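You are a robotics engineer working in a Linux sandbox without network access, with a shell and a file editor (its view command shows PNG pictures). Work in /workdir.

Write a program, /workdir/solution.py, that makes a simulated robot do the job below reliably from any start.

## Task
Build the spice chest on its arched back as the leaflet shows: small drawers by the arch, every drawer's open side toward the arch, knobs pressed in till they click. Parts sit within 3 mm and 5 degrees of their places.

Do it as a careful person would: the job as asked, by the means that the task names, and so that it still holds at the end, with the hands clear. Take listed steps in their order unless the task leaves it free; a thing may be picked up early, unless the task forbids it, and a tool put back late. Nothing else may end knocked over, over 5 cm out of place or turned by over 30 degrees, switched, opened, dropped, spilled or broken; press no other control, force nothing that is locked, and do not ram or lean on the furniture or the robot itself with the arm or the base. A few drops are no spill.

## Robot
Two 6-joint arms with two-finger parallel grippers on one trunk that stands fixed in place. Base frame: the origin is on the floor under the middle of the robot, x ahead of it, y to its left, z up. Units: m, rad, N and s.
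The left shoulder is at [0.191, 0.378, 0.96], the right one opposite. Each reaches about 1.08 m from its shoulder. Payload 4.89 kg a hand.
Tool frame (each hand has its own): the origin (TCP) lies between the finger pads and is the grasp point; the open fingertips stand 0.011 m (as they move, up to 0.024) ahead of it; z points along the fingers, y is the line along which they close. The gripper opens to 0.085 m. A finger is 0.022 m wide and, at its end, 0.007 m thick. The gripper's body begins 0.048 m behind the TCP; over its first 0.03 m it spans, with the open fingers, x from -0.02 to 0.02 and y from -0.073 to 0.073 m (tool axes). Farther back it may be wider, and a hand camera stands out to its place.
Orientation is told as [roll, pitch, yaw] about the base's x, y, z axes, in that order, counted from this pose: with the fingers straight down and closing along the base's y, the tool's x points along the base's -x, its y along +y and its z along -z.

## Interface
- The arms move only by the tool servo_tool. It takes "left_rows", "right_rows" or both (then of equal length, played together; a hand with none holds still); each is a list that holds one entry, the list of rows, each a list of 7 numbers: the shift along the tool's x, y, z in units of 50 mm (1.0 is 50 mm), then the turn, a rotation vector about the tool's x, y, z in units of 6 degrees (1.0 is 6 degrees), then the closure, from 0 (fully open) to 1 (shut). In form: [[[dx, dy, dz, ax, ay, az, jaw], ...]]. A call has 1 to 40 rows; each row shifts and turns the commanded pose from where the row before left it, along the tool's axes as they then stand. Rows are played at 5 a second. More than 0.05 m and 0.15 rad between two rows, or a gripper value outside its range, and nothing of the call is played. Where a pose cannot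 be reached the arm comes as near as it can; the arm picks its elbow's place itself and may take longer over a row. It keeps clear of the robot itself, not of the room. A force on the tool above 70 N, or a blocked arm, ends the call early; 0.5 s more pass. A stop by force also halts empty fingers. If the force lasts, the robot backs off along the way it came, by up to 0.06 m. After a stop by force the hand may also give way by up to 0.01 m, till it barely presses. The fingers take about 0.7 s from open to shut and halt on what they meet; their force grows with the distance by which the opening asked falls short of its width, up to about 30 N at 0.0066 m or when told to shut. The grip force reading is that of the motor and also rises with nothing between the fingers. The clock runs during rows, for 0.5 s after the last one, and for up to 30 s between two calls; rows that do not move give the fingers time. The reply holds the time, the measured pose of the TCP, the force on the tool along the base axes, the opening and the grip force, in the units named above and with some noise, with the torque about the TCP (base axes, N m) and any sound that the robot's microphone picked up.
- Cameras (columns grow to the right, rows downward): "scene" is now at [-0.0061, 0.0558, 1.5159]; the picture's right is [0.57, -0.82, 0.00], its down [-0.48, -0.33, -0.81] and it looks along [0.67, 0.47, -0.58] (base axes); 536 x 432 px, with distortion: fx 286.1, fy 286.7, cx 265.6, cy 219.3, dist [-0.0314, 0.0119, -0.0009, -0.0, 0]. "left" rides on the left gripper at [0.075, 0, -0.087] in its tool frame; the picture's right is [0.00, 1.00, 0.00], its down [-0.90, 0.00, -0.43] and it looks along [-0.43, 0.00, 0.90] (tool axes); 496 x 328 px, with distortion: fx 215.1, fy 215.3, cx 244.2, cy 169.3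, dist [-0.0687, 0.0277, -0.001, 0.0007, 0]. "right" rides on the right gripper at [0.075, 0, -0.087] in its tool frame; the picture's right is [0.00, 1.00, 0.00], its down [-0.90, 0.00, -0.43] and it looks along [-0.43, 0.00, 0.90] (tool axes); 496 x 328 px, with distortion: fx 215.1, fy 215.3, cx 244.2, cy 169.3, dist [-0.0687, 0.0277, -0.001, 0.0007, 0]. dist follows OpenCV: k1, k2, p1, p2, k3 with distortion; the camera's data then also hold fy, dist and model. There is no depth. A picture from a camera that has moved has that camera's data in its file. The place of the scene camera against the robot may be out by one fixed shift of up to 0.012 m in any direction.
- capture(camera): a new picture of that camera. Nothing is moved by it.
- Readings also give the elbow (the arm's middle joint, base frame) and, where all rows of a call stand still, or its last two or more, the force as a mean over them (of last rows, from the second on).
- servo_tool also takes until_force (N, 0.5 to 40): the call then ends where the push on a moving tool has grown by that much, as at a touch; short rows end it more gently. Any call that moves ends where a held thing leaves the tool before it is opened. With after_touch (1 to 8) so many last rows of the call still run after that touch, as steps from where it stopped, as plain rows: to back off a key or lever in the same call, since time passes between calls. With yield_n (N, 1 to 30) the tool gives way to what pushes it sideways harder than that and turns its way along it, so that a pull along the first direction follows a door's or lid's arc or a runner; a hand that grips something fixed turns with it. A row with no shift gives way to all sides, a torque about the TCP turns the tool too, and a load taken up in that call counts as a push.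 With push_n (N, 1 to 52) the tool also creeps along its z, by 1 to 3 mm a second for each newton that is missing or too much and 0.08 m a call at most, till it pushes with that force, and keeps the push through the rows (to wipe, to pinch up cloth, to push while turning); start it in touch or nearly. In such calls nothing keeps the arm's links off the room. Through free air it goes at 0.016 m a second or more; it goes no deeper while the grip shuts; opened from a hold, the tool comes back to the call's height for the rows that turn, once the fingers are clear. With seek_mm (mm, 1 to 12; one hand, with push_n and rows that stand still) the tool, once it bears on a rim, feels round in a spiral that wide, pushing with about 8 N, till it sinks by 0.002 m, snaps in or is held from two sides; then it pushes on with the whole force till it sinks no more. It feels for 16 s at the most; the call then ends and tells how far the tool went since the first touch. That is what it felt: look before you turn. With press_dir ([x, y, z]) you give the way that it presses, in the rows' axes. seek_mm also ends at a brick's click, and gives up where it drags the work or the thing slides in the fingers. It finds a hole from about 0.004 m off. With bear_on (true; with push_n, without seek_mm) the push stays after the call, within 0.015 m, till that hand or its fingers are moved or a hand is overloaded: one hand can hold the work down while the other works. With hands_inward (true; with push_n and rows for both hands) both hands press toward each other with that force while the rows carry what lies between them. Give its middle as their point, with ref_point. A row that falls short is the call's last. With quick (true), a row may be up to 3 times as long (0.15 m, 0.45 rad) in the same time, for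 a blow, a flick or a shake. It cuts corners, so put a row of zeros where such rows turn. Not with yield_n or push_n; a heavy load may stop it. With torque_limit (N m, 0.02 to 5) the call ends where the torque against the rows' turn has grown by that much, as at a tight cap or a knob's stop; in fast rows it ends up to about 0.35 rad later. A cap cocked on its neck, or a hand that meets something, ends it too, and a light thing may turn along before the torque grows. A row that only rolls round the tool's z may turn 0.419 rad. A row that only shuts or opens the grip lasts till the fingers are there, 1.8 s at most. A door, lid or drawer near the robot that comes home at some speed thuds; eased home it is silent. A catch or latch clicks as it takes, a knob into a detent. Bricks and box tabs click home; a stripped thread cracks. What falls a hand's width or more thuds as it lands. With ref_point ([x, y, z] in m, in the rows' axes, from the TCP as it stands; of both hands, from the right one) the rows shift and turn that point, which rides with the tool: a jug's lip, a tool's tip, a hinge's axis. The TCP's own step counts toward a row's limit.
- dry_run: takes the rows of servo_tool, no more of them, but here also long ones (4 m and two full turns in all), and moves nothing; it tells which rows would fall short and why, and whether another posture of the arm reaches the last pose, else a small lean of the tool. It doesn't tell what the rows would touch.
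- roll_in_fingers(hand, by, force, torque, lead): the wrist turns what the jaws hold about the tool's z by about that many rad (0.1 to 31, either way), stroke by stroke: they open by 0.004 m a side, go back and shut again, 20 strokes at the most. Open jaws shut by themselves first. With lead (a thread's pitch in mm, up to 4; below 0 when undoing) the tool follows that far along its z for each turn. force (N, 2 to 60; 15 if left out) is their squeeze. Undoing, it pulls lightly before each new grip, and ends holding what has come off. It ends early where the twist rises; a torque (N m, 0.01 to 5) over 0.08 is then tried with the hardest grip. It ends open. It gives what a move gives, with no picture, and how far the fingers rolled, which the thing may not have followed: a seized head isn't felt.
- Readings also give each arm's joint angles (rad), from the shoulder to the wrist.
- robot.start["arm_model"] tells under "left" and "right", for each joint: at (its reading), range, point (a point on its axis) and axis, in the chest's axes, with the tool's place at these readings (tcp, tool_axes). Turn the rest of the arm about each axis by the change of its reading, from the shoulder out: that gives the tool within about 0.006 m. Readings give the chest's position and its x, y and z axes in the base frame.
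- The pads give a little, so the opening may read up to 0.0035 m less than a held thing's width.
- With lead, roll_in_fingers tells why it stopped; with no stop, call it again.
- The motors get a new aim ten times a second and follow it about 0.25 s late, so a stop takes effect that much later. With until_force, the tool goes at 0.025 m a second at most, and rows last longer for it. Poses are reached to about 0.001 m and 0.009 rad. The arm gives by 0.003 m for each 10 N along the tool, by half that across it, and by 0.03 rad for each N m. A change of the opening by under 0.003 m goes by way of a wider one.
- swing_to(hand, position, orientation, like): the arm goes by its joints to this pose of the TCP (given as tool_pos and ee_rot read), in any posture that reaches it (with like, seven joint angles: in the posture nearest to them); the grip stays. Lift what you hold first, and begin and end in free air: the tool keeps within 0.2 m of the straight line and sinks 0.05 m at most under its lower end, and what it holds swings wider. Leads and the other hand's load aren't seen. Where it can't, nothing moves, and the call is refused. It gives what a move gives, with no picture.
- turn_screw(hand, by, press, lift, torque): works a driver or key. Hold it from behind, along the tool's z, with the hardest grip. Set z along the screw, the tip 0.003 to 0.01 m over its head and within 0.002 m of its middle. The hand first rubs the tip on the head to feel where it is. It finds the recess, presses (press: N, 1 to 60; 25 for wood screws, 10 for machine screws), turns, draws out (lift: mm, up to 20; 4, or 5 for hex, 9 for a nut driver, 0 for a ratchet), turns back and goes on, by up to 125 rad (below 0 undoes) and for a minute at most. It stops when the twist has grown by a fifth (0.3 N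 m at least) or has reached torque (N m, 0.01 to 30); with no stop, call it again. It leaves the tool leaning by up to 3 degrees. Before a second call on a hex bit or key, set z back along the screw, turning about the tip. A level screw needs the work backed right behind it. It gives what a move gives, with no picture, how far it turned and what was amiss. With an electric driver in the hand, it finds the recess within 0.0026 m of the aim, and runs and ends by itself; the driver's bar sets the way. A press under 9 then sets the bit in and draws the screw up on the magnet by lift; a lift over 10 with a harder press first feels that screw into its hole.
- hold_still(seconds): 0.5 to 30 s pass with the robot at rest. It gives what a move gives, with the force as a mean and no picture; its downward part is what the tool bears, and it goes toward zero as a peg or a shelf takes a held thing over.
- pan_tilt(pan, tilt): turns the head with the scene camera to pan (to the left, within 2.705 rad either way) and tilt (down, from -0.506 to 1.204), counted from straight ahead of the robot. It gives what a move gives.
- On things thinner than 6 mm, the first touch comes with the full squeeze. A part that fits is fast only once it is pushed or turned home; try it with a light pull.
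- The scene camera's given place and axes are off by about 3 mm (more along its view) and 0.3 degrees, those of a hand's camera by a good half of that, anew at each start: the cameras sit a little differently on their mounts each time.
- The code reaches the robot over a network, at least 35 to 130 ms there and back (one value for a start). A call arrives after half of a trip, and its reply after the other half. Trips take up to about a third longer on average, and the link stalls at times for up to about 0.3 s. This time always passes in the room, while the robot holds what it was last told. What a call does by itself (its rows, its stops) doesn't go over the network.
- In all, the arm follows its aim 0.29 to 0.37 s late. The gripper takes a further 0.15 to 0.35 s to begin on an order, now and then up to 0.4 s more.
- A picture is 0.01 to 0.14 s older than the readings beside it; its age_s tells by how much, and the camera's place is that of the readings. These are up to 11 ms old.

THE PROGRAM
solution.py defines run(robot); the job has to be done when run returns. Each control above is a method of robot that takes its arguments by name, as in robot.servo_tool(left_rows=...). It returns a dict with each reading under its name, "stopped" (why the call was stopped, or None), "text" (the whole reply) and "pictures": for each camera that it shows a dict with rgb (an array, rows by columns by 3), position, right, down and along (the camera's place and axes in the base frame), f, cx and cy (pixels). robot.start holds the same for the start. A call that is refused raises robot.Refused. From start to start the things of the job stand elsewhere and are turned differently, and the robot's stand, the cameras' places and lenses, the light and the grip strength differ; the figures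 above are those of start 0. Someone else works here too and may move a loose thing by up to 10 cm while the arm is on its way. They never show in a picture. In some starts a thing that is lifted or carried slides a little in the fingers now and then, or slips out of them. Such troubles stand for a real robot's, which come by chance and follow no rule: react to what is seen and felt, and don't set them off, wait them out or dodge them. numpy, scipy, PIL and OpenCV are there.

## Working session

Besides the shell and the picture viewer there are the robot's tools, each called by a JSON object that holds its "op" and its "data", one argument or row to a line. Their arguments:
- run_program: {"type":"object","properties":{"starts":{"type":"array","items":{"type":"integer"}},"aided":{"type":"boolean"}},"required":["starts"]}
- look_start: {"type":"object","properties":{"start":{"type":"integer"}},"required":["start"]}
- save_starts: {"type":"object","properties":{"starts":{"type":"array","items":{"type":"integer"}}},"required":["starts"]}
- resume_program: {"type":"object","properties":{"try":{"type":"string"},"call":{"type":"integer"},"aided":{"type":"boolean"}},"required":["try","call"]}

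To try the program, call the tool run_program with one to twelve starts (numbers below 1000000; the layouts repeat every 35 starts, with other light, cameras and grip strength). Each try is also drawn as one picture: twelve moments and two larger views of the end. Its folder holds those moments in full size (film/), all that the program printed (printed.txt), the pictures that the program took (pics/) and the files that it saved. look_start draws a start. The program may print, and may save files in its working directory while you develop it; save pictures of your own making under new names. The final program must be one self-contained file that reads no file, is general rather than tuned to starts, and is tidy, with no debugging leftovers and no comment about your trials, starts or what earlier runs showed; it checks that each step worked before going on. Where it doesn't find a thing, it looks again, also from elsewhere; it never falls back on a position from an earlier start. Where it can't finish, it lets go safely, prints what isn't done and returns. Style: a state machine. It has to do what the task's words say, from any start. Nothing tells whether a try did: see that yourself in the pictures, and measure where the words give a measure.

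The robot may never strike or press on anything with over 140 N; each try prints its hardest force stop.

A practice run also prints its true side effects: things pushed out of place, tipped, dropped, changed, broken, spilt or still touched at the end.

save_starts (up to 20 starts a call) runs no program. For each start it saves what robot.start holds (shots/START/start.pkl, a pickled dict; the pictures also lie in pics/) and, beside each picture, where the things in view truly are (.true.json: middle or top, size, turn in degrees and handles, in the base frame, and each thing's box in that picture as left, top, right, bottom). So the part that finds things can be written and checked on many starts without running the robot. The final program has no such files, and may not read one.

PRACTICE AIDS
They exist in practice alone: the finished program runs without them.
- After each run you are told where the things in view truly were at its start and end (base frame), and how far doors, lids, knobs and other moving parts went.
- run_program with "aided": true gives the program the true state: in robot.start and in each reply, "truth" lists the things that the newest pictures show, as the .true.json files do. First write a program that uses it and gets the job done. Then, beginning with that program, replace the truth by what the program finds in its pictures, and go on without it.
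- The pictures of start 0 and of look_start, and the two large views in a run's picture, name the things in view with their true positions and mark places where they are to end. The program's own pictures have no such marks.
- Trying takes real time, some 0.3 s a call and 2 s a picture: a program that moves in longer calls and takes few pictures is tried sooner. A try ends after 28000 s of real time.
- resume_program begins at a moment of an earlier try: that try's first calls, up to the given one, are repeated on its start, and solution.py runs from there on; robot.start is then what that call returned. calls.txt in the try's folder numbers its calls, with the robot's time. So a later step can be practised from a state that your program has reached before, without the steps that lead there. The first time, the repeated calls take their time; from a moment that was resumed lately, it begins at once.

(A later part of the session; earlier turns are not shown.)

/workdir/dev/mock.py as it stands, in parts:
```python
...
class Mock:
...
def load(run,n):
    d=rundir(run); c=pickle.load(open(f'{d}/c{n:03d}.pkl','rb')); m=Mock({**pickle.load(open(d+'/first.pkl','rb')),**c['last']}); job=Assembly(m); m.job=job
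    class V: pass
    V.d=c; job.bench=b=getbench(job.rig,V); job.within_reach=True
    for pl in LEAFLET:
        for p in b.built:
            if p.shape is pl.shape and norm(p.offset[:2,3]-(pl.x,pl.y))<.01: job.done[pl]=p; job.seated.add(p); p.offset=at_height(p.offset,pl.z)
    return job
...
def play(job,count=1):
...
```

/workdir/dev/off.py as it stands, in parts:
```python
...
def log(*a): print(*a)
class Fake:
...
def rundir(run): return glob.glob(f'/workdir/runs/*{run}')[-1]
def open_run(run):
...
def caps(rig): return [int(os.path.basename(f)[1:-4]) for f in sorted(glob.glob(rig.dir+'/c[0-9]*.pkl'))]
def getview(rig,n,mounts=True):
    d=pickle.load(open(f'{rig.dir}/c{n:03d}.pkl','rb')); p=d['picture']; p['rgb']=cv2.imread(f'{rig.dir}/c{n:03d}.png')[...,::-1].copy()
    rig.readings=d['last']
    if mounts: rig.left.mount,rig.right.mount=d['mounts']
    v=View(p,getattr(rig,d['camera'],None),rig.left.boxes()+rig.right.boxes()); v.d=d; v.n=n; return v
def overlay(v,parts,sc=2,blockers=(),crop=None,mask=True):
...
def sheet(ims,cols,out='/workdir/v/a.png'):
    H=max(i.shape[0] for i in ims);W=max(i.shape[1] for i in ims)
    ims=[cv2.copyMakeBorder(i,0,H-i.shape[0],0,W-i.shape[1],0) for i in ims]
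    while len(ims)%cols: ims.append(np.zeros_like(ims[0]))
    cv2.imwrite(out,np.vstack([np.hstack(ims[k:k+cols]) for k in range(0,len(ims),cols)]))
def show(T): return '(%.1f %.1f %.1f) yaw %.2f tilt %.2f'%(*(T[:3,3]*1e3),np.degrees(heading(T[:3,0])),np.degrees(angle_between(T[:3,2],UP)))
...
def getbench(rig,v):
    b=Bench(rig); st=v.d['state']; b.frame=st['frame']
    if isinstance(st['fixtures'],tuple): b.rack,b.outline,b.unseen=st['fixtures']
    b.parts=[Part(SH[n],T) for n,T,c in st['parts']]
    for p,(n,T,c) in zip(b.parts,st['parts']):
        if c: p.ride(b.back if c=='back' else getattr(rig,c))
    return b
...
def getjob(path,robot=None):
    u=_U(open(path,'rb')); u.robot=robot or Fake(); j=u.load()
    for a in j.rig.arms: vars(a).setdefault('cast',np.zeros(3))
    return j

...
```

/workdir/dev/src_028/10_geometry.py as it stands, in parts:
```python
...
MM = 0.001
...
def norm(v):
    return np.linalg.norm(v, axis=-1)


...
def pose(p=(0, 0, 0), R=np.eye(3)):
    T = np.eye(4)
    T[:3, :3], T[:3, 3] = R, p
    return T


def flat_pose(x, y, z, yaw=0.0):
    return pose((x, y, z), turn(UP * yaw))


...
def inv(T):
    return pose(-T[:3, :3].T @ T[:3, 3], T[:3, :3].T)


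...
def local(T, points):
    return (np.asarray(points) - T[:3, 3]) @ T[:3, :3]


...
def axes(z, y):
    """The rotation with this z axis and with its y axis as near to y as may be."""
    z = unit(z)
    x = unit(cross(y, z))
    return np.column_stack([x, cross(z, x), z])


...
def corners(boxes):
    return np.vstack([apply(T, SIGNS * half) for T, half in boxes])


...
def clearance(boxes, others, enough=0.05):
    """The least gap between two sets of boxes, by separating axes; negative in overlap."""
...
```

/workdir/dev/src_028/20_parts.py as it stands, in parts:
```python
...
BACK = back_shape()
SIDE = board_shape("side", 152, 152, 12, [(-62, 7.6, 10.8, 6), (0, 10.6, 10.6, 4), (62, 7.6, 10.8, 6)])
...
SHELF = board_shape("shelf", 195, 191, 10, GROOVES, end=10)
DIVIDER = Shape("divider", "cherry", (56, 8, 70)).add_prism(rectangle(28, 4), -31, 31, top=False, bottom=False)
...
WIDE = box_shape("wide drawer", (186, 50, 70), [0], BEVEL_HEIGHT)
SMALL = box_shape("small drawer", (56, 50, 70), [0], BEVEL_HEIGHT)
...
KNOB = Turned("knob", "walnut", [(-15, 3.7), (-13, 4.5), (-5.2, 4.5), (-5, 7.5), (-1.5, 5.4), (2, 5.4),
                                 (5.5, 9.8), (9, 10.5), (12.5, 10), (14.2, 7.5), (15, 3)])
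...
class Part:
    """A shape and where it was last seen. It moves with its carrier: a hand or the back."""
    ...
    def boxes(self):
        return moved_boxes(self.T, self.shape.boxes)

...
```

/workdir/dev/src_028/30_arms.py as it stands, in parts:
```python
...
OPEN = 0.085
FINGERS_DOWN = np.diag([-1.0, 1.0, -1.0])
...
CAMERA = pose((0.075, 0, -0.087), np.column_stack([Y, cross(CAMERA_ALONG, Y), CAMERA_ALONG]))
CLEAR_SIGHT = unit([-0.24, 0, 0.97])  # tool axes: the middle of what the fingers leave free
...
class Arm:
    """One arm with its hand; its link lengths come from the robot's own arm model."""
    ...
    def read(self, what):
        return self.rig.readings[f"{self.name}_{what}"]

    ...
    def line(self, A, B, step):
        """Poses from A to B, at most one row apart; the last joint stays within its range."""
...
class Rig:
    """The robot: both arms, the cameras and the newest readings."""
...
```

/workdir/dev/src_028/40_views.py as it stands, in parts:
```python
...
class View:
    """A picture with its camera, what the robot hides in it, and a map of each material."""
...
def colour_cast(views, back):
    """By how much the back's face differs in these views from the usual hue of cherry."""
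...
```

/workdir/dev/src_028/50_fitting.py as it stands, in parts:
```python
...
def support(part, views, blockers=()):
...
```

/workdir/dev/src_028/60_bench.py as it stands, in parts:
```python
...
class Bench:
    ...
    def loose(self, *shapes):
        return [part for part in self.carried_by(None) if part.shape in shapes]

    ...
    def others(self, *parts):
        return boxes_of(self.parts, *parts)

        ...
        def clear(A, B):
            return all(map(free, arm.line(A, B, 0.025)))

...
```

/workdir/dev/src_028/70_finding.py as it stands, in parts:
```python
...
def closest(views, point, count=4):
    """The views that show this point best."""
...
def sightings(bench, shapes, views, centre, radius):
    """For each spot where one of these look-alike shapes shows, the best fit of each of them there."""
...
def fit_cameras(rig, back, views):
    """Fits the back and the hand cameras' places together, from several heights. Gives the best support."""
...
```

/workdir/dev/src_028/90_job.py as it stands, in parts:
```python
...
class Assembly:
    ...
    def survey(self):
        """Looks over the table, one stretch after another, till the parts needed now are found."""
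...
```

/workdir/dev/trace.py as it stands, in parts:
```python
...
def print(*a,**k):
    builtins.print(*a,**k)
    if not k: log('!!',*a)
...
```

```bash
cd /workdir && cat > dev/ev_edge.py <<'EOF'
"""ev_edge.py runs...: how near the table's front edge and how high the mock takes its loads"""
exec(open('/workdir/dev/mock.py').read())
REC=[]
_path=Arm.path
def path(s,*a,**k):
    r=_path(s,*a,**k); job=s.rig.robot.job
    if job.held and job.held.arm is s and s.rig.robot.state in('pick','carry','set_down','hand_over'):
        P=[]
        for T in r:
            p=Part(job.held.part.shape,T@job.held.part.offset); q=local(job.bench.rack[0][0],p.p)
            P.append((q[0]+.165,q[1],corners(p.boxes)[:,2].min()-job.bench.z))
        REC.append((s.rig.robot.state,job.held.part.shape.name,np.array(P)))
    return r
Arm.path=path
def one(run):
    REC.clear()
    f=sorted(glob.glob(run+'/s*_choose.job'))[0]; m=Mock(pickle.load(open(run+'/first.pkl','rb'))); job=getjob(f,m); m.job=job; m.r.update(job.rig.readings); vars(job).setdefault('seated',set()); job.within_reach=False; job.bench.parts=[p for p in job.bench.parts if p.shape is not KNOB or local(job.bench.frame,p.p)[1]<0]
    n=11+len(job.bench.loose(KNOB)); t0=time.process_time(); seq=play(job,n)
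    return run,len(job.done)==n,seq,list(REC),time.process_time()-t0
if __name__=='__main__':
    import multiprocessing as mp
    R=list(mp.Pool(2).imap(one,[r for r in sys.argv[1:] if glob.glob(r+'/s*_choose.job')]))
    pickle.dump(R,open('/tmp/edge.pkl','wb'))
    tab={}
    for run,ok,seq,rec,t in R:
        if not ok: print(run,'FAIL',seq)
        for st,n,P in rec:
            if st!='pick': tab.setdefault((st,n),[]).append((P[:,0].min(),P[:,0].min()-min(P[0,0],P[-1,0]),P[:,2].max(),len(P),P[-1,0],run[9:]))
    for k,v in tab.items():
        a=np.array([x[:5] for x in v]); print(k,len(v),'edge min %.0f med %.0f | bulge worst %.0f n>10mm %d | top med %.0f max %.0f | rows %.1f | end min %.0f'%(a[:,0].min()*1e3,np.median(a[:,0])*1e3,a[:,1].min()*1e3,(a[:,1]<-.01).sum(),np.median(a[:,2])*1e3,a[:,2].max()*1e3,a[:,3].mean(),a[:,4].min()*1e3),v[a[:,0].argmin()][5])
    print('cpu',np.mean([r[4] for r in R]))
    im=np.full((900,1400,3),255,np.uint8); cv2.line(im,(0,500),(1400,500),(0,0,0),1); cv2.line(im,(0,880),(1400,880),(0,0,0),1)
    for run,ok,seq,rec,t in R:
        for st,n,P in rec:
            c=(0,0,255) if st=='set_down' else (0,150,0) if 'wide' in n else (200,100,0) if 'drawer' in n else (0,150,220) if n=='knob' else (150,150,150)
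            cv2.polylines(im,[np.column_stack([300-P[:,1]*1100,500-P[:,0]*1100]).astype(np.int32)],False,c,1,cv2.LINE_AA)
            cv2.polylines(im,[np.column_stack([300-P[:,1]*1100,880-P[:,2]*1100]).astype(np.int32)],False,c,1,cv2.LINE_AA)
    cv2.imwrite('v/a.png',im)
EOF
python3 - <<'EOF'
import glob
d={}
for r in sorted(glob.glob('runs/02[2-57]*')):
    if glob.glob(r+'/s*_choose.job'): d[int(r.split('start')[1])%35]=r
open('dev/lay.txt','w').write(' '.join(d[k] for k in sorted(d))); print(sorted(d))
EOF
time python3 dev/ev_edge.py $(cat dev/lay.txt)
```

```text
[0, 1, 2, 3, 4, 5, 6, 7, 8, 9, 10, 11, 12, 13, 14, 15, 16, 17, 18, 19, 20, 21, 22, 23, 24, 25, 26, 27, 28, 29, 30, 31, 32, 33, 34]
('carry', 'side') 140 edge min -50 med 81 | bulge worst -87 n>10mm 10 | top med 62 max 262 | rows 14.5 | end min 15 start38
('set_down', 'side') 2 edge min 52 med 199 | bulge worst -0 n>10mm 0 | top med 78 max 131 | rows 18.5 | end min 345 start70
('carry', 'plain dovetailed board') 70 edge min 10 med 107 | bulge worst 0 n>10mm 0 | top med 120 max 120 | rows 13.2 | end min 10 start36
('carry', 'grooved dovetailed board') 70 edge min 103 med 160 | bulge worst -0 n>10mm 0 | top med 120 max 160 | rows 11.8 | end min 103 start57
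('carry', 'shelf') 70 edge min 72 med 132 | bulge worst -38 n>10mm 1 | top med 120 max 120 | rows 13.5 | end min 72 start36
('carry', 'divider') 140 edge min 72 med 145 | bulge worst -35 n>10mm 8 | top med 120 max 120 | rows 12.9 | end min 84 start52
('carry', 'small drawer') 210 edge min 30 med 136 | bulge worst -34 n>10mm 2 | top med 120 max 220 | rows 13.7 | end min 51 start46
('carry', 'wide drawer') 70 edge min 11 med 63 | bulge worst -42 n>10mm 1 | top med 120 max 125 | rows 13.3 | end min 42 start70
('carry', 'knob') 232 edge min 23 med 134 | bulge worst -34 n>10mm 9 | top med 120 max 320 | rows 12.2 | end min 42 start54
('set_down', 'knob') 8 edge min 85 med 115 | bulge worst 0 n>10mm 0 | top med 39 max 101 | rows 14.8 | end min 85 start70
('set_down', 'small drawer') 12 edge min 43 med 66 | bulge worst 0 n>10mm 0 | top med 25 max 125 | rows 13.6 | end min 45 start36
('set_down', 'wide drawer') 6 edge min 22 med 45 | bulge worst -19 n>10mm 1 | top med 25 max 125 | rows 19.2 | end min 45 start54
cpu 7.723030775257142
real	2m19.897s
user	4m30.934s
sys	0m0.179s
```

View /workdir/v/a.png

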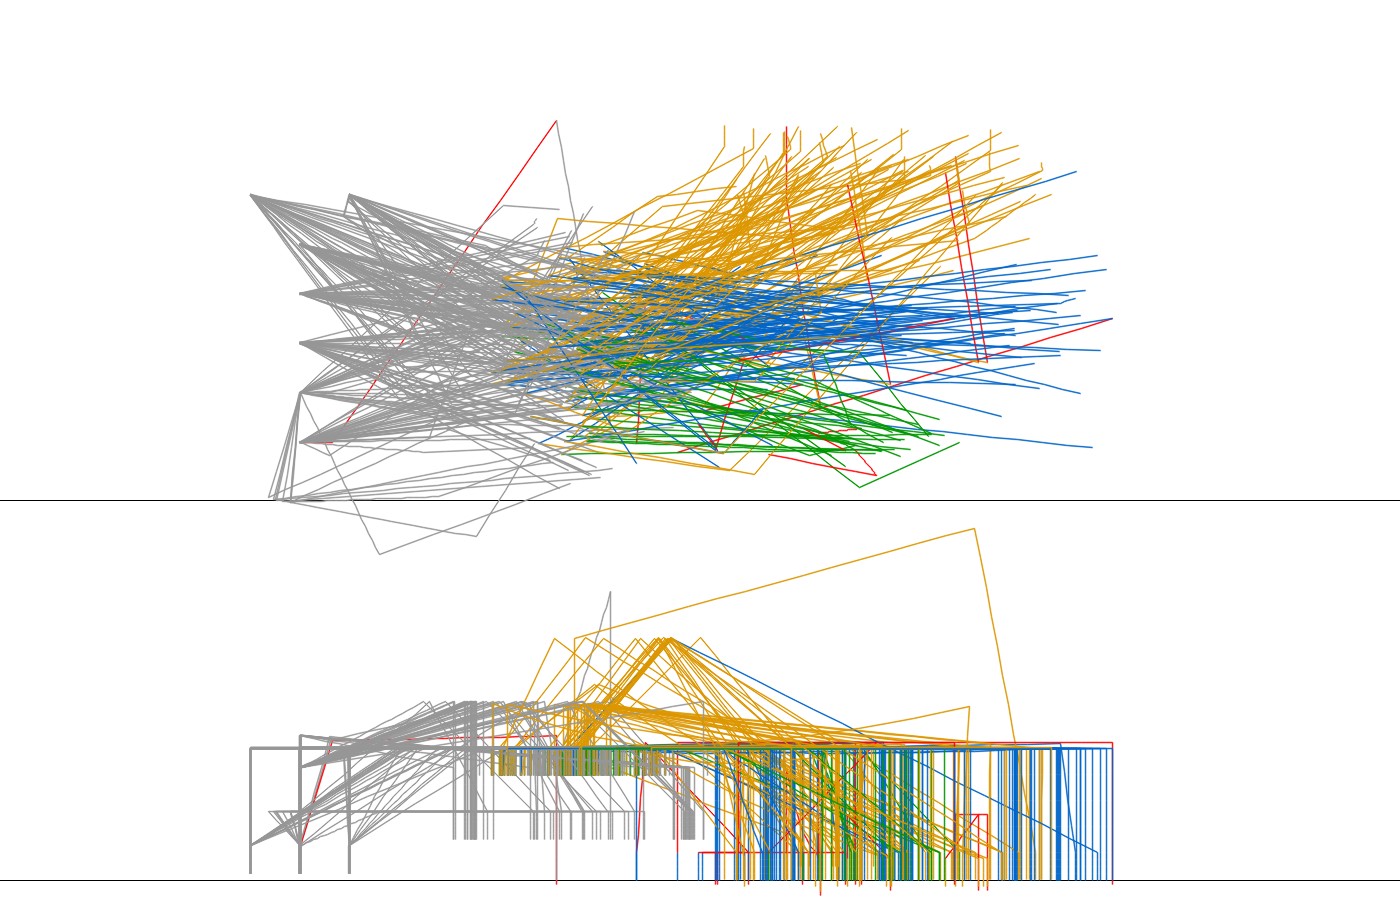

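```bash
cd /workdir && python3 - <<'EOF'
import glob,re,collections
n=0;miss=[];sounds=collections.Counter(); ev=[]
for f in sorted(glob.glob('runs/02[2-8]*/log.txt')):
    L=open(f).read()
    for m in re.finditer(r"'heard': '([^']*)'",L): sounds[m.group(1)]+=1
    for m in re.finditer(r'>> enter knob(.*?)>> (check|recover)',L,re.S):
        if m.group(2)=='check':
            n+=1
            if 'snap' not in m.group(1): miss.append(f)
    for m in re.finditer(r'>> align side.*?orient flip (\w+) \[(.*?)\]',L,re.S): ev.append(round(float(m.group(2).split()[2])))
print(n,miss,sounds); print(sorted(ev))
EOF
grep -h "'heard'" runs/02[3-8]*/log.txt | grep -v snap | cut -c1-260 | head -8
grep -n "capture\|orient\|>> " runs/028_start62/log.txt | sed -n '/nudge side cpu66/,/enter side/p' | awk '{printf "%s %s %s | ", $2,$3,$4}' | cut -c1-1500
```

```text
196 [] Counter({'snap': 196, 'thud': 4})
[-35, -33, -33, -33, -33, -32, -32, -32, -32, -32, -31, -31, -31, -31, -31, -31, -31, -31, -31, -30, -30, -29, -29, -29, -29, -28, -28, -28, -28, -28, -28, -28, -28, -28, -27, -27, -27, -27, -27, -27, -27, -27, -26, -26, -26, -26, -25, -25, -25, -25, -25, -25, -25, -25, -24, -24, -24, -24, -24, -23, -23, -23, -23, -23, -23, -22, -21, -21, -21, -21, -21, -21, -21, -21, -20, -20, -20, -20, -19, -18, -18, -18, -18, -17, -17, -16, -16, -16, -16, -15, -15, -14, -14, -14, -14, -13, -13, -13, -13, -12, -12, -12, -12, -11, -10, -10, -7, -1]
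  #436 t727.1 r1027 Rx18 [0.8413,-0.1057,0.8916] [0.003,-0.194,0.054] F[-1.4,0.8,0.7] w0.0001  stopped in row 11 (right hand): the held thing left the tool; the commanded pose is now the measured one {'heard': 'thud'}
  #394 t716.4 r985 Rx12 [0.7966,-0.0898,0.9022] [0.005,-0.002,-0.136] F[-0.5,0.1,-0.5] w0.0  stopped in row 12 (right hand): the held thing left the tool; the commanded pose is now the measured one {'heard': 'thud'}
  #342 t624.7 r869 Rx20 [0.7604,-0.1158,0.9345] [-0.003,-0.003,-0.19] F[0.8,0.0,-0.4] w0.0001  stopped in row 19 (right hand): the held thing left the tool; the commanded pose is now the measured one {'heard': 'thud'}
  #272 t484.1 r687 Rx28 [0.7619,-0.1475,0.9381] [-0.004,0.003,0.245] F[0.8,-0.3,0.5] w0.0  stopped in row 17 (right hand): the held thing left the tool; the commanded pose is now the measured one {'heard': 'thud'}
nudge side cpu66 | choose side cpu66 | survey side cpu66 | #190 capture left | #192 capture left | #194 capture left | orient flip True | choose side cpu69 | select side cpu69 | pick side cpu69 | #197 capture left | dispatch side cpu69 | hand_over side cpu69 | #204 capture left | #205 capture right | dispatch side cpu70 | carry side cpu70 | align side cpu70 | #215 capture left | #217 capture left | #219 capture right | orient flip True | recover side cpu70 | choose side cpu71 | dispatch side cpu71 | hand_over side cpu71 | #224 capture left | #225 capture right | dispatch side cpu71 | hand_over side cpu71 | #235 capture left | #236 capture right | dispatch side cpu72 | carry side cpu72 | align side cpu72 | #246 capture left | #248 capture left | #250 capture right | orient flip False | enter side cpu72 | 
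```

```bash
cd /workdir && cat > /tmp/h.py <<'EOF'
exec(open('/workdir/dev/off.py').read())
rig=open_run('028_start62'); ims=[]
for n,m in((190,197),(192,197),(194,197),(197,197),(204,204),(205,205),(215,215),(217,217),(219,219),(224,224),(246,246),(250,250)):
    b=getbench(rig,getview(rig,m)); p=[p for p in b.parts if p.shape is SIDE and p.carrier is not b.back][0]; T=p.T.copy(); v=getview(rig,n)
    ims.append(overlay(v,[],sc=2,crop=(T[:3,3],350),mask=False))
sheet(ims,4)
EOF
python3 /tmp/h.py; cat dev/src/40_views.py
```

```text
# --------------------------------------------------------------------------------------
# Pictures.
# --------------------------------------------------------------------------------------

CHERRY_HUE = np.array([0.44, 0, -0.38])  # logarithms of red, green and blue over green


def ramp(value, low, high):
    return np.clip((value - low) / (high - low), 0, 1)


class View:
    """A picture with its camera, what the robot hides in it, and a map of each material."""

    def __init__(self, picture, arm, robot_boxes):
        self.arm = arm
        self.rgb = np.asarray(picture["rgb"], np.float32)
        self.linear = (self.rgb / 255) ** 2.2
        self.size = np.array(self.rgb.shape[1::-1])
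        self.focal = np.array([picture["f"], picture.get("fy", picture["f"])])
        self.centre = np.array([picture["cx"], picture["cy"]])
        self.distortion = np.array(picture.get("dist", np.zeros(5)), float)
        self.given = pose(picture["position"], axes(picture["along"], picture["down"]))
        if arm:
            self.given = arm.T @ CAMERA
        self.free = 1 - self.cover(robot_boxes, 3)
        self.tones = np.log(cv2.GaussianBlur(self.rgb, (0, 0), 0.6) + 6)
        red, green, blue = np.moveaxis(self.tones - np.float32(arm.cast if arm else 0), 2, 0)
        warmth = red - green - 0.4 * (green - blue)
        self.maps = {
            "cherry": ramp(warmth, 0.1, 0.22),
            "walnut": ramp(warmth, 0.025, 0.115) * ramp(-warmth, -0.3, -0.24) * ramp(-red, -5.4, -5.15),
            "pine": ramp(green, 4.4, 4.8) * ramp(-warmth, -0.2, -0.1) * ramp(red - green, -0.05, -0.01),
        }

    @property
    def T(self):
        return self.given @ self.arm.mount if self.arm else self.given

    @property
    def eye(self):
        return self.T[:3, 3]

    def pixels(self, q):
        """Pixels of points given in the camera's own frame."""
        depth = np.maximum(q[..., 2], 1e-4)
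        x, y = q[..., 0] / depth, q[..., 1] / depth
        shrink = np.minimum(1, 4 / np.sqrt(x * x + y * y + 1e-12))
        x, y = x * shrink, y * shrink
        r = np.minimum(x * x + y * y, 3)
        k1, k2, p1, p2, k3 = self.distortion
        gain = 1 + r * (k1 + r * (k2 + r * k3))
        u = x * gain + 2 * p1 * x * y + p2 * (r + 2 * x * x)
        v = y * gain + 2 * p2 * x * y + p1 * (r + 2 * y * y)
        return np.stack([u, v], -1) * self.focal + self.centre

    def project(self, points):
        return self.pixels(local(self.T, points))

    def rays(self, uv):
        """The directions, in the base frame, in which these pixels look."""
        flat = cv2.undistortPoints(((uv - self.centre) / self.focal).reshape(-1, 1, 2), np.eye(3), self.distortion)
        return unit(np.insert(flat.reshape(uv.shape), 2, 1, -1)) @ self.T[:3, :3].T

    def cover(self, boxes, grow):
        """A picture that is 1 where the boxes show, grown by so many pixels."""
        mask = np.zeros(self.rgb.shape[:2], np.uint8)
        for box in boxes:
            q = local(self.T, box_points([box], box[1].max() / 2))
            uv = self.pixels(q[q[:, 2] > 0.015])
            if len(uv) > 2:
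                cv2.fillConvexPoly(mask, cv2.convexHull(uv.round().astype(np.int32)), 1)
        return cv2.dilate(mask, np.ones((2 * grow + 1,) * 2, np.uint8)).astype(np.float32)


def sample(image, uv, smooth=cv2.INTER_LINEAR):
    """The image's values at these pixels; 0 outside of it."""
    values = np.zeros(uv.shape[:-1] + image.shape[2:], image.dtype)
    for first in range(0, len(uv), 30000):
        where, out = uv[first:first + 30000].astype(np.float32), values[first:first + 30000]
        out[:] = cv2.remap(image, where.reshape(len(where), -1, 2), None, smooth).reshape(out.shape)
    return values


def colour_cast(views, back):
    """By how much the back's face differs in these views from the usual hue of cherry."""
    points = apply(back.T, np.mgrid[-8:9, -6:8, :1].reshape(3, -1).T * 0.01)
    casts = [np.zeros(3)]
    for view in views:
        uv = view.project(points)
        tones = sample(view.tones, uv)[(sample(view.free, uv) > 0.99) & (sample(view.rgb, uv).max(1) < 250)]
        casts += list(tones - tones[:, 1:2] - CHERRY_HUE)
    return np.clip(np.median(casts, 0), -0.1, 0.1)
```

View /workdir/v/a.png

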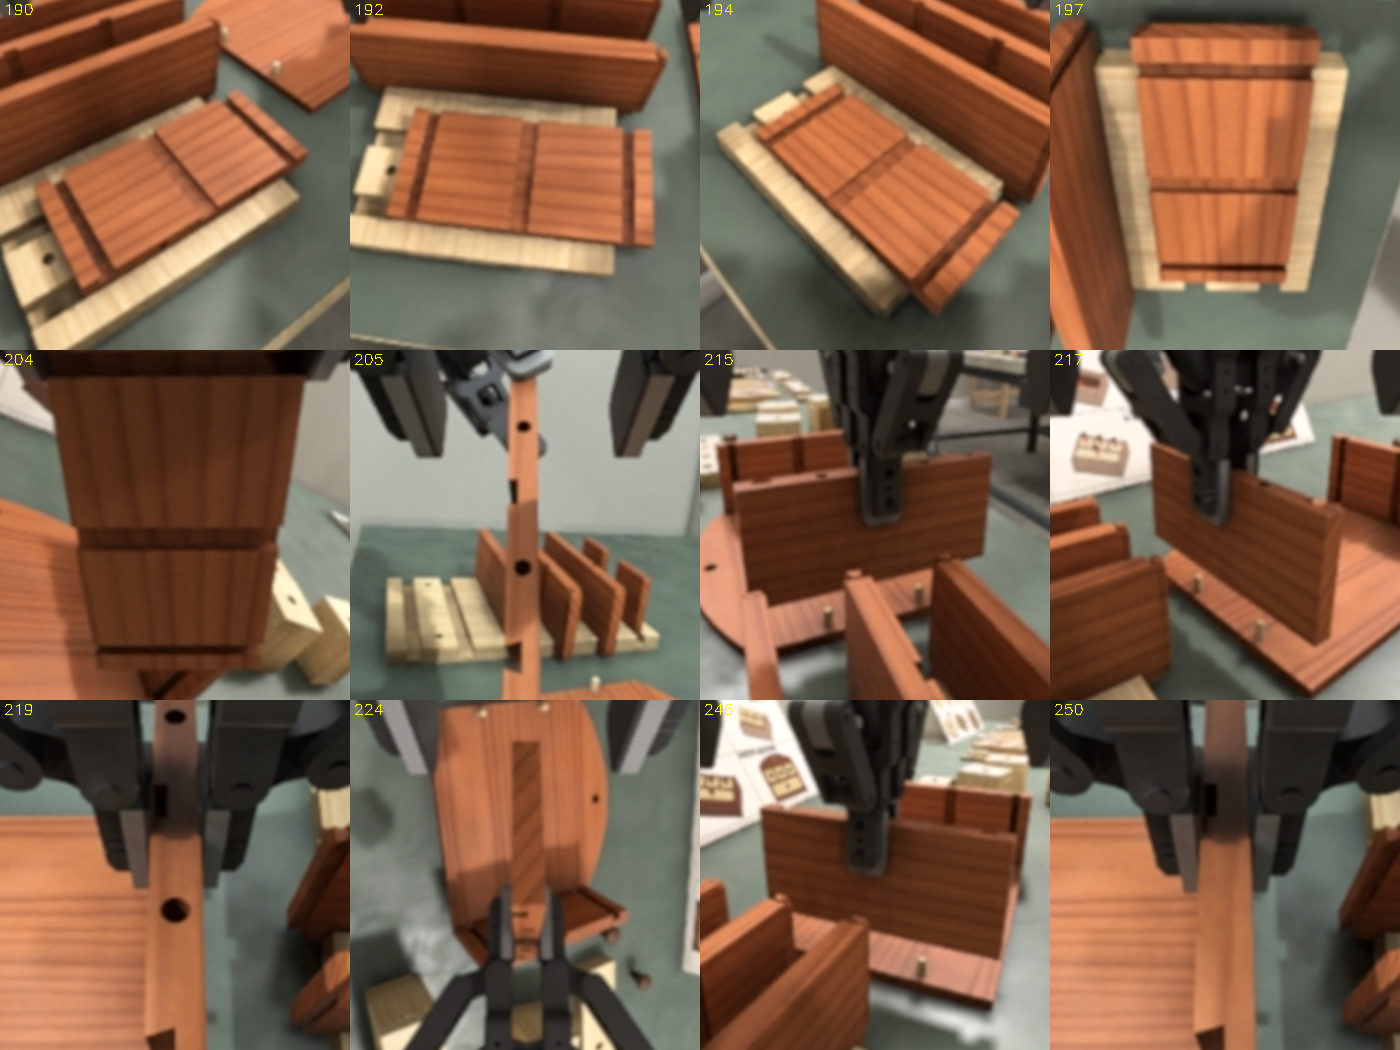

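```bash
cd /workdir && cat > dev/raw.py <<'EOF'
"""views from a clean run's pics/ (no dev pickles): raw_open(run), raw_view(rig,n)"""
exec(open('/workdir/dev/off.py').read())
import json
def raw_open(run):
    r=Fake(); r.start=pickle.load(open('/workdir/runs/025_start44/first.pkl','rb')); rig=Rig(r); rig.dir=rundir(run); rig.readings=dict(r.start)
    rig.pics={int(os.path.basename(f).split('_')[0]):f[:-4] for f in glob.glob(rig.dir+'/pics/*.png') if 'scene' not in f and '/000_' not in f}
    return rig
def raw_tool(rig,n):
    p=json.load(open(rig.pics[n]+'.json')); return pose(p['position'],axes(p['along'],p['down']))@inv(CAMERA),p
def raw_view(rig,n,width=OPEN):
    T,p=raw_tool(rig,n); arm=getattr(rig,rig.pics[n].split('_')[-1]); p['rgb']=cv2.imread(rig.pics[n]+'.png')[...,::-1].copy()
    rig.readings={**rig.readings,arm.name+'_tool_pos':T[:3,3],arm.name+'_ee_rot':Rotation.from_matrix(T[:3,:3]@FINGERS_DOWN).as_euler('xyz'),arm.name+'_gripper_width':width}
    v=View(p,arm,arm.boxes()); v.n=n; return v
EOF
cat > /tmp/h.py <<'EOF'
exec(open('/workdir/dev/raw.py').read())
rig=raw_open('029_start79'); ns=sorted(rig.pics); L=[]
for a,b in zip(ns,ns[1:]+[9999]):
    T=raw_tool(rig,a)[0]
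    if a>440 and b-a>3 and T[2,3]<.9: L.append(a); print(a,b-a,T[:3,3],T[2,2].round(2))
sheet([overlay(raw_view(rig,n),[],sc=.75,mask=False) for n in L[:12]],4)
EOF
python3 /tmp/h.py
```

```text
491 7 [ 0.97 -0.12  0.86] -0.9
504 8 [ 1.01 -0.2   0.89] -0.64
518 7 [ 1.   -0.1   0.86] -0.88
601 7 [0.86 0.31 0.81] -1.0
894 8 [ 0.99 -0.07  0.86] -0.78
916 9083 [ 1.04 -0.12  0.89] -0.5
```

View /workdir/v/a.png

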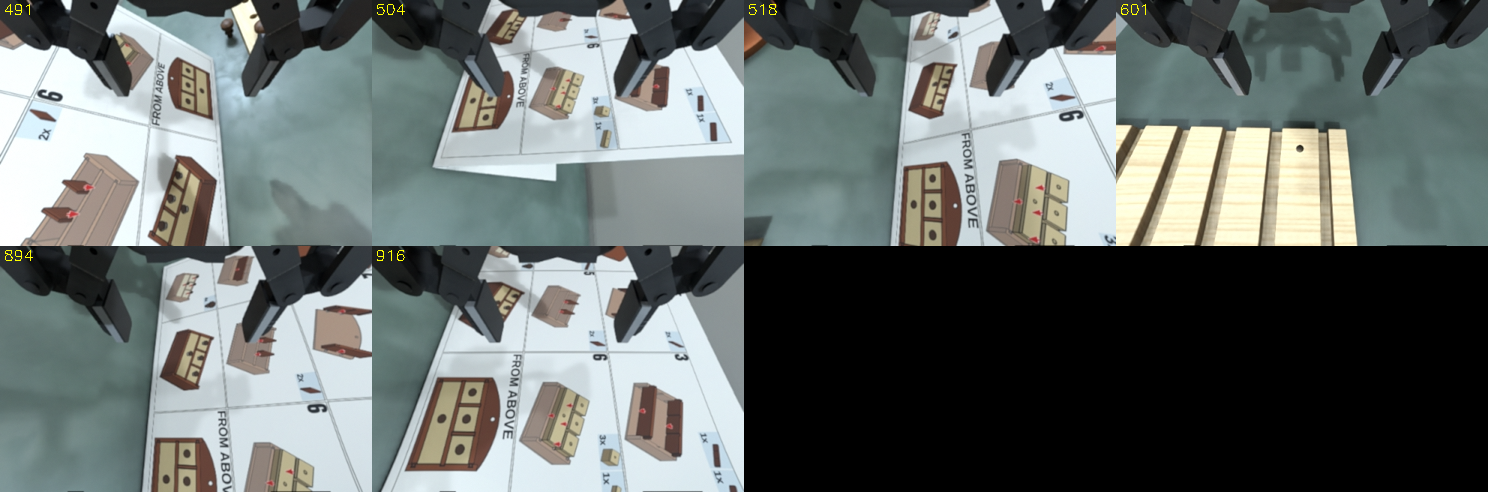

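```bash
cd /workdir && cat > dev/ev_false.py <<'EOF'
"""false finds: pretends that one of each shape is missing, in the survey views of 029_start79"""
exec(open('/workdir/dev/raw.py').read())
rig=raw_open('029_start79'); ns=sorted(rig.pics)
f=[f for f in sorted(glob.glob('runs/025_start44/s*_choose.job')) if len(getjob(f).done)==10][-1]; job=getjob(f); b=job.bench; b.rig=rig
back=Part(BACK,flat_pose(.832,-.044,.749,np.radians(-104))@pose((0,-.017,0))); vs=[raw_view(rig,n) for n in ns if 7<n<30]
print(fit_cameras(rig,back,vs),show(back.T))
for a in rig.arms: a.cast=colour_cast([v for v in vs if v.arm is a],back)
b.back.T=flat_pose(.744,-.045,back.p[2],np.radians(-104))@pose((0,-.017,0)); b.parts=[p for p in b.parts if p.shape is not WIDE]
print(Counter(p.shape.name for p in b.parts),b.extent,show(b.frame))
def aim(n):
    T=raw_tool(rig,n)[0]; e=(T@CAMERA)[:3,3]; d=T[:3,:3]@CLEAR_SIGHT; return e+d*(.78-e[2])/d[2]
G=[]
for n in ns:
    if n>400:
        if G and norm(aim(n)-aim(G[-1][0]))<.02 and len(G[-1])<3: G[-1].append(n)
        else: G.append([n])
G=[g for g in G if len(g)>1]; print(len(G))
def one(i):
    views=[raw_view(rig,n) for g in G[max(0,i-2):i+1] for n in g]; c=aim(G[i][0]); out=[]
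    for shape in [SH[a] for a in sys.argv[1:]] or (WIDE,SMALL,SHELF,SIDE,DIVIDER,KNOB):
        for row in sightings(b,[shape],views,c,.22):
            p,s=row[0]; near=closest(views,p.p)
            out.append((shape.name,G[i][0],show(p.T),s.share,s.count,[round(support(p,[v],b.others()+b.rack).share,2) for v in near],p.T,[v.n for v in near]))
    return out
if __name__=='__main__':
    import multiprocessing as mp
    R=sorted([r for o in mp.Pool(2).imap(one,range(len(G))) for r in o],key=lambda r:(r[0],-r[3]))
    for r in R: print('%s %d %s %.2f %d %s'%r[:6])
    pickle.dump(R,open('/tmp/false.pkl','wb'))
EOF
time python3 dev/ev_false.py | cut -c1-150 | head -70
```

```text
Support(share=0.9660718195408303, count=2148) (815.9 -39.8 748.1) yaw -104.41 tilt 0.02
Counter({'knob': 4, 'small drawer': 3, 'side': 2, 'divider': 2, 'arched back': 1, 'plain dovetailed board': 1, 'grooved dovetailed board': 1, 'shelf':
76
divider 633 (717.1 59.7 780.7) yaw 165.31 tilt 0.00 0.91 32 [0.83, 0.0, 0.0, 0.85]
divider 861 (719.5 58.3 780.7) yaw 165.38 tilt 0.00 0.91 37 [0.86, 0.84, 0.0, 0.0]
divider 855 (717.8 57.8 780.7) yaw 165.45 tilt 0.00 0.91 30 [0.86, 0.0, 0.8, 0.0]
divider 714 (684.4 9.6 780.6) yaw 74.52 tilt 0.00 0.87 66 [0.77, 0.84, 0.81, 0.0]
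divider 420 (675.1 -125.0 780.7) yaw 166.20 tilt 0.00 0.85 37 [0.81, 0.8, 0.01, 0.0]
divider 576 (671.0 -88.3 792.3) yaw 168.85 tilt 88.30 0.80 138 [0.85, 0.78, 0.61, 0.81]
divider 701 (691.7 33.1 780.7) yaw 75.74 tilt 0.00 0.75 140 [0.9, 0.68, 0.6, 0.0]
divider 621 (691.8 32.5 780.7) yaw 75.78 tilt 0.00 0.73 156 [0.39, 0.8, 0.57, 0.88]
divider 781 (692.3 33.9 780.7) yaw 75.81 tilt 0.00 0.69 78 [0.79, 0.33, 0.71, 0.0]
divider 414 (675.2 -124.3 780.7) yaw 166.21 tilt 0.00 0.69 42 [0.22, 0.82, 0.51, 0.33]
divider 812 (676.7 -122.1 780.7) yaw 165.91 tilt 0.00 0.69 77 [0.69, 0.1, 0.85, 0.86]
divider 695 (742.8 89.0 806.6) yaw -103.44 tilt 89.25 0.68 258 [0.74, 0.67, 0.62, 0.6]
divider 633 (682.9 -2.6 780.6) yaw 75.89 tilt 0.00 0.68 142 [0.86, 0.72, 0.11, 0.71]
divider 583 (681.0 5.7 780.8) yaw 76.26 tilt 0.01 0.68 107 [0.42, 0.48, 0.85, 0.88]
divider 861 (687.5 15.2 780.7) yaw 75.66 tilt 0.00 0.68 158 [0.27, 0.69, 0.71, 0.68]
divider 910 (1056.6 -37.3 777.7) yaw -20.13 tilt 73.27 0.67 246 [0.74, 0.69, 0.3, 0.77]
divider 873 (682.7 -3.4 780.6) yaw 75.72 tilt 0.00 0.67 142 [0.75, 0.74, 0.27, 0.65]
divider 910 (1049.7 -43.5 784.8) yaw -28.03 tilt 73.27 0.67 245 [0.65, 0.65, 0.68, 0.63]
divider 769 (782.4 76.2 798.8) yaw 85.92 tilt 85.82 0.66 118 [0.68, 0.55, 0.0, 0.0]
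divider 720 (715.7 -31.1 779.7) yaw 7.57 tilt 85.55 0.66 280 [0.52, 0.79, 0.75, 0.19]
divider 794 (693.5 35.9 780.7) yaw 76.22 tilt 0.00 0.66 155 [0.83, 0.71, 0.5, 0.33]
divider 689 (768.1 81.7 812.9) yaw 76.93 tilt 89.17 0.66 147 [0.66, 0.74, 0.0, 0.0]
divider 595 (693.8 35.7 780.7) yaw 75.63 tilt 0.01 0.65 156 [0.64, 0.88, 0.53, 0.32]
divider 452 (693.9 36.0 780.8) yaw 76.02 tilt 0.00 0.65 155 [0.83, 0.64, 0.49, 0.41]
divider 485 (1001.4 -38.1 786.9) yaw -45.48 tilt 73.29 0.64 255 [0.52, 0.74, 0.78, 0.61]
divider 902 (1045.8 -46.3 786.2) yaw 140.33 tilt 72.76 0.63 339 [0.6, 0.68, 0.55, 0.74]
divider 433 (705.8 -26.6 776.5) yaw 164.04 tilt 89.76 0.63 330 [0.74, 0.5, 0.64, 0.54]
divider 855 (749.0 84.5 804.1) yaw 80.21 tilt 87.87 0.63 205 [0.69, 0.64, 0.8, 0.24]
divider 583 (717.9 58.2 780.7) yaw 168.20 tilt 0.01 0.63 85 [0.51, 0.56, 0.74, 0.54]
divider 714 (660.3 24.2 789.8) yaw -15.84 tilt 90.79 0.63 373 [0.65, 0.45, 0.69, 0.62]
divider 564 (672.4 -155.9 809.7) yaw 83.61 tilt 85.86 0.62 238 [0.71, 0.72, 0.74, 0.0]
divider 576 (703.7 -35.0 775.8) yaw 159.66 tilt 88.97 0.62 330 [0.63, 0.72, 0.5, 0.54]
divider 433 (679.3 -94.8 814.6) yaw 166.30 tilt 88.83 0.61 239 [0.55, 0.49, 0.58, 0.73]
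shelf 800 (709.7 -38.0 785.2) yaw 75.53 tilt 13.60 0.69 591 [0.61, 0.74, 0.73, 0.66]
shelf 452 (712.6 -27.7 733.6) yaw -104.33 tilt 89.19 0.63 158 [0.52, 0.62, 0.52, 0.55]
shelf 576 (679.3 -26.6 780.7) yaw -104.47 tilt 0.02 0.63 348 [0.57, 0.58, 0.67, 0.7]
shelf 621 (673.3 -28.1 780.7) yaw 75.34 tilt 0.01 0.61 202 [0.6, 0.6, 0.56, 0.57]
side 458 (690.4 -226.8 839.2) yaw -94.81 tilt 85.14 0.73 313 [0.94, 0.42, 0.0, 0.3]
side 714 (683.3 -7.9 780.7) yaw 76.87 tilt 0.01 0.70 140 [0.69, 0.57, 0.84, 0.6]
side 769 (750.5 63.1 780.7) yaw 165.57 tilt 0.03 0.66 190 [0.72, 0.48, 0.0, 0.0]
side 775 (749.0 63.6 780.6) yaw 165.91 tilt 0.11 0.64 422 [0.76, 0.77, 0.46, 0.29]
side 769 (749.6 89.3 794.0) yaw 163.73 tilt 29.79 0.62 227 [0.63, 0.56, 0.0, 0.0]
side 551 (706.5 -56.2 781.9) yaw -103.73 tilt 13.51 0.62 437 [0.56, 0.67, 0.67, 0.5]
side 781 (685.6 -15.5 780.6) yaw -104.67 tilt 0.01 0.61 206 [0.66, 0.49, 0.5, 0.0]
small drawer 738 (1066.5 -180.8 757.7) yaw 5.84 tilt 88.33 0.76 281 [0.77, 0.87, 0.53, 0.71]
small drawer 646 (1078.1 -44.0 795.7) yaw 152.29 tilt 72.68 0.67 251 [0.48, 0.62, 0.82, 0.42]
small drawer 902 (1090.8 -173.8 787.4) yaw 10.70 tilt 92.98 0.65 312 [0.86, 0.57, 0.56, 0.71]
small drawer 407 (1034.2 -171.8 778.2) yaw 178.33 tilt 89.56 0.61 348 [0.53, 0.6, 0.69, 0.62]
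small drawer 658 (1089.6 -177.4 771.9) yaw 5.80 tilt 90.27 0.61 504 [0.65, 0.54, 0.55, 0.65]
small drawer 818 (1094.3 -176.3 783.3) yaw 7.17 tilt 89.20 0.60 322 [0.52, 0.61, 0.61, 0.62]
wide drawer 402 (998.6 -136.8 803.6) yaw 88.86 tilt 40.56 0.68 310 [0.77, 0.65]
wide drawer 485 (1017.6 -70.4 875.4) yaw 90.65 tilt 34.73 0.66 670 [0.29, 0.61, 0.84, 0.14]
wide drawer 888 (1039.2 -71.6 798.3) yaw 95.43 tilt 54.63 0.64 502 [0.64, 0.57, 0.73, 0.27]
wide drawer 639 (973.9 85.1 808.7) yaw -135.61 tilt 31.74 0.63 504 [0.77, 0.49, 0.24, 0.44]
wide drawer 902 (1100.3 -12.2 846.1) yaw -81.21 tilt 29.25 0.62 654 [0.53, 0.52, 0.71, 0.64]
wide drawer 726 (1001.6 -43.7 819.1) yaw 98.82 tilt 47.45 0.61 514 [0.71, 0.75, 0.22, 0.11]
real	7m7.979s
user	13m46.106s
sys	0m10.231s
```

```bash
cd /workdir && python3 - <<'EOF'
import pickle
R=pickle.load(open('/tmp/false.pkl','rb'))
print([ (r[1],r[2][:22],round(r[3],2),r[4]) for r in R if r[0]=='knob'])
EOF
cp /tmp/false.pkl dev/false.pkl
cat > dev/ev_true.py <<'EOF'
"""support of the parts found in dev runs, in the views that they were found in"""
exec(open('/workdir/dev/off.py').read())
import re
def one(run):
    rig=open_run(run[5:]); L=open(run+'/log.txt').read(); out=[]; C=caps(rig)
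    for k,m in enumerate(re.finditer(r'>> survey(.*?)>> ',L,re.S)):
        ns=[]
        for l in m.group(1).split('\n'):
            a=re.match(r'  #(\d+) capture',l)
            if a: ns.append(int(a.group(1)))
            a=re.match(r'   found (.*) \((.*)\) yaw .* tilt (.*)',l)
            if a and [n for n in C if n>ns[-1]]:
                b=getbench(rig,getview(rig,[n for n in C if n>ns[-1]][0])); q=np.array(a.group(2).split(),float)*MM
                p=[p for p in b.parts if norm(p.p-q)<2*MM]
                if not p: continue
                p=p[0]; bl=b.others(p)+b.rack; near=closest([getview(rig,n) for n in ns[-6:]],p.p); s=support(p,near,bl)
                out.append((a.group(1),run[5:],ns[-1],not(k==0 and '>> locate' in L),float(a.group(3)),s.share,s.count,[(round(x.share,2),x.count) for x in (support(p,[v],bl) for v in near)],clearance(p.boxes[:1],b.others(p))*1e3))
    return out
if __name__=='__main__':
    import multiprocessing as mp
    R=[r for o in mp.Pool(2).imap(one,[f[:-8] for f in sorted(glob.glob('runs/02[3-8]*/log.txt'))]) for r in o]
    pickle.dump(R,open('dev/true.pkl','wb'))
    for n in sorted({r[0] for r in R}):
        a=np.array([(r[5],r[6]) for r in R if r[0]==n and not r[3]])
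        if len(a): print(n,len(a),'share',np.sort(a[:,0])[:4],np.median(a[:,0]).round(2),'count',np.sort(a[:,1])[:3])
    for r in sorted(R):
        if r[3] and r[0]!='knob': print('%s %s %d %s tilt %.0f %.2f %d %s clear %.1f'%r)
EOF
time python3 dev/ev_true.py
```

```text
[]
divider 82 share [0.8  0.81 0.82 0.82] 0.92 count [146. 146. 148.]
grooved dovetailed board 41 share [0.85 0.85 0.86 0.87] 0.9 count [655. 664. 676.]
knob 133 share [0.5  0.61 0.61 0.62] 0.84 count [63. 64. 82.]
knob block 41 share [0.66 0.75 0.76 0.76] 0.85 count [601. 627. 631.]
plain dovetailed board 41 share [0.82 0.84 0.87 0.87] 0.9 count [545. 558. 565.]
shelf 41 share [0.93 0.93 0.94 0.94] 0.96 count [454. 465. 468.]
side 82 share [0.82 0.83 0.84 0.86] 0.92 count [352. 399. 411.]
small drawer 123 share [0.73 0.73 0.74 0.75] 0.87 count [254. 260. 276.]
wide drawer 41 share [0.72 0.72 0.73 0.8 ] 0.89 count [373. 476. 483.]
arched back 023_start38 61 True tilt 0 0.98 479 [(0.97, 153), (0.97, 162), (0.97, 164)] clear 31.9
shelf 027_start67 182 True tilt 89 0.95 509 [(0.93, 153), (0.96, 103), (0.93, 253)] clear -0.4
side 025_start35 84 True tilt 0 0.95 963 [(0.95, 353), (0.94, 316), (0.94, 294)] clear 50.0
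side 027_start70 101 True tilt 77 0.88 664 [(0.95, 141), (0.89, 175), (0.84, 88), (0.81, 260)] clear -0.6
side 028_start62 136 True tilt 9 0.69 854 [(0.67, 290), (0.66, 268), (0.7, 258), (0.85, 38)] clear 23.1
side 028_start62 147 True tilt 41 0.91 858 [(0.97, 182), (0.9, 304), (0.88, 372)] clear -0.1
side 028_start62 194 True tilt 89 0.87 808 [(0.86, 285), (0.82, 285), (0.91, 238)] clear 21.1
small drawer 023_start27 52 True tilt 0 0.92 371 [(0.93, 150), (0.87, 106), (0.9, 115)] clear 32.8
small drawer 023_start30 237 True tilt 0 0.93 384 [(0.87, 150), (0.94, 150), (0.96, 84)] clear 49.4
small drawer 023_start38 53 True tilt 0 0.96 379 [(0.96, 128), (0.94, 128), (0.92, 123)] clear 37.7
small drawer 023_start45 308 True tilt 0 0.92 400 [(0.9, 150), (0.94, 83), (0.9, 167)] clear 50.0
small drawer 023_start47 267 True tilt 89 0.86 414 [(0.92, 102), (0.83, 174), (0.81, 138)] clear 2.1
small drawer 024_start36 58 True tilt 0 0.91 383 [(0.91, 150), (0.85, 150), (0.96, 83)] clear 50.0
small drawer 024_start38 53 True tilt 0 0.95 380 [(0.96, 128), (0.91, 128), (0.92, 124)] clear 37.1
small drawer 024_start39 52 True tilt 0 0.93 400 [(0.91, 122), (0.91, 150), (0.93, 128)] clear 26.1
small drawer 024_start40 279 True tilt 0 0.79 372 [(0.83, 121), (0.92, 128), (0.57, 123)] clear 26.8
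small drawer 024_start40 350 True tilt 0 0.75 344 [(0.72, 166), (0.76, 112), (0.75, 66)] clear 19.0
small drawer 024_start48 58 True tilt 0 0.96 420 [(0.97, 128), (0.96, 169), (0.9, 123)] clear 50.0
small drawer 024_start64 52 True tilt 0 0.94 375 [(0.94, 128), (0.9, 128), (0.92, 119)] clear 49.8
small drawer 025_start43 240 True tilt 0 0.78 426 [(0.76, 141), (0.72, 138), (0.82, 147)] clear 14.7
small drawer 025_start46 280 True tilt 0 0.92 293 [(0.94, 104), (0.94, 83), (0.84, 106)] clear 23.7
small drawer 027_start62 52 True tilt 0 0.92 407 [(0.88, 115), (0.91, 142), (0.93, 150)] clear 32.6
wide drawer 023_start33 321 True tilt 90 0.82 516 [(0.94, 135), (0.87, 139), (0.7, 242)] clear -0.5
wide drawer 023_start47 361 True tilt 0 0.95 688 [(0.9, 262), (0.97, 214), (0.95, 212)] clear 50.0
wide drawer 023_start55 53 True tilt 0 0.96 638 [(0.95, 214), (0.94, 232), (0.95, 192)] clear 42.5
wide drawer 024_start54 53 True tilt 0 0.90 621 [(0.93, 192), (0.98, 215), (0.76, 214)] clear 38.6
wide drawer 025_start44 48 True tilt 0 0.97 619 [(0.96, 214), (0.95, 191), (0.97, 214)] clear 50.0
wide drawer 025_start44 64 True tilt 0 0.93 702 [(0.95, 214), (0.9, 274), (0.94, 214)] clear 31.8
real	0m31.900s
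user	0m58.410s
sys	0m1.952s
```

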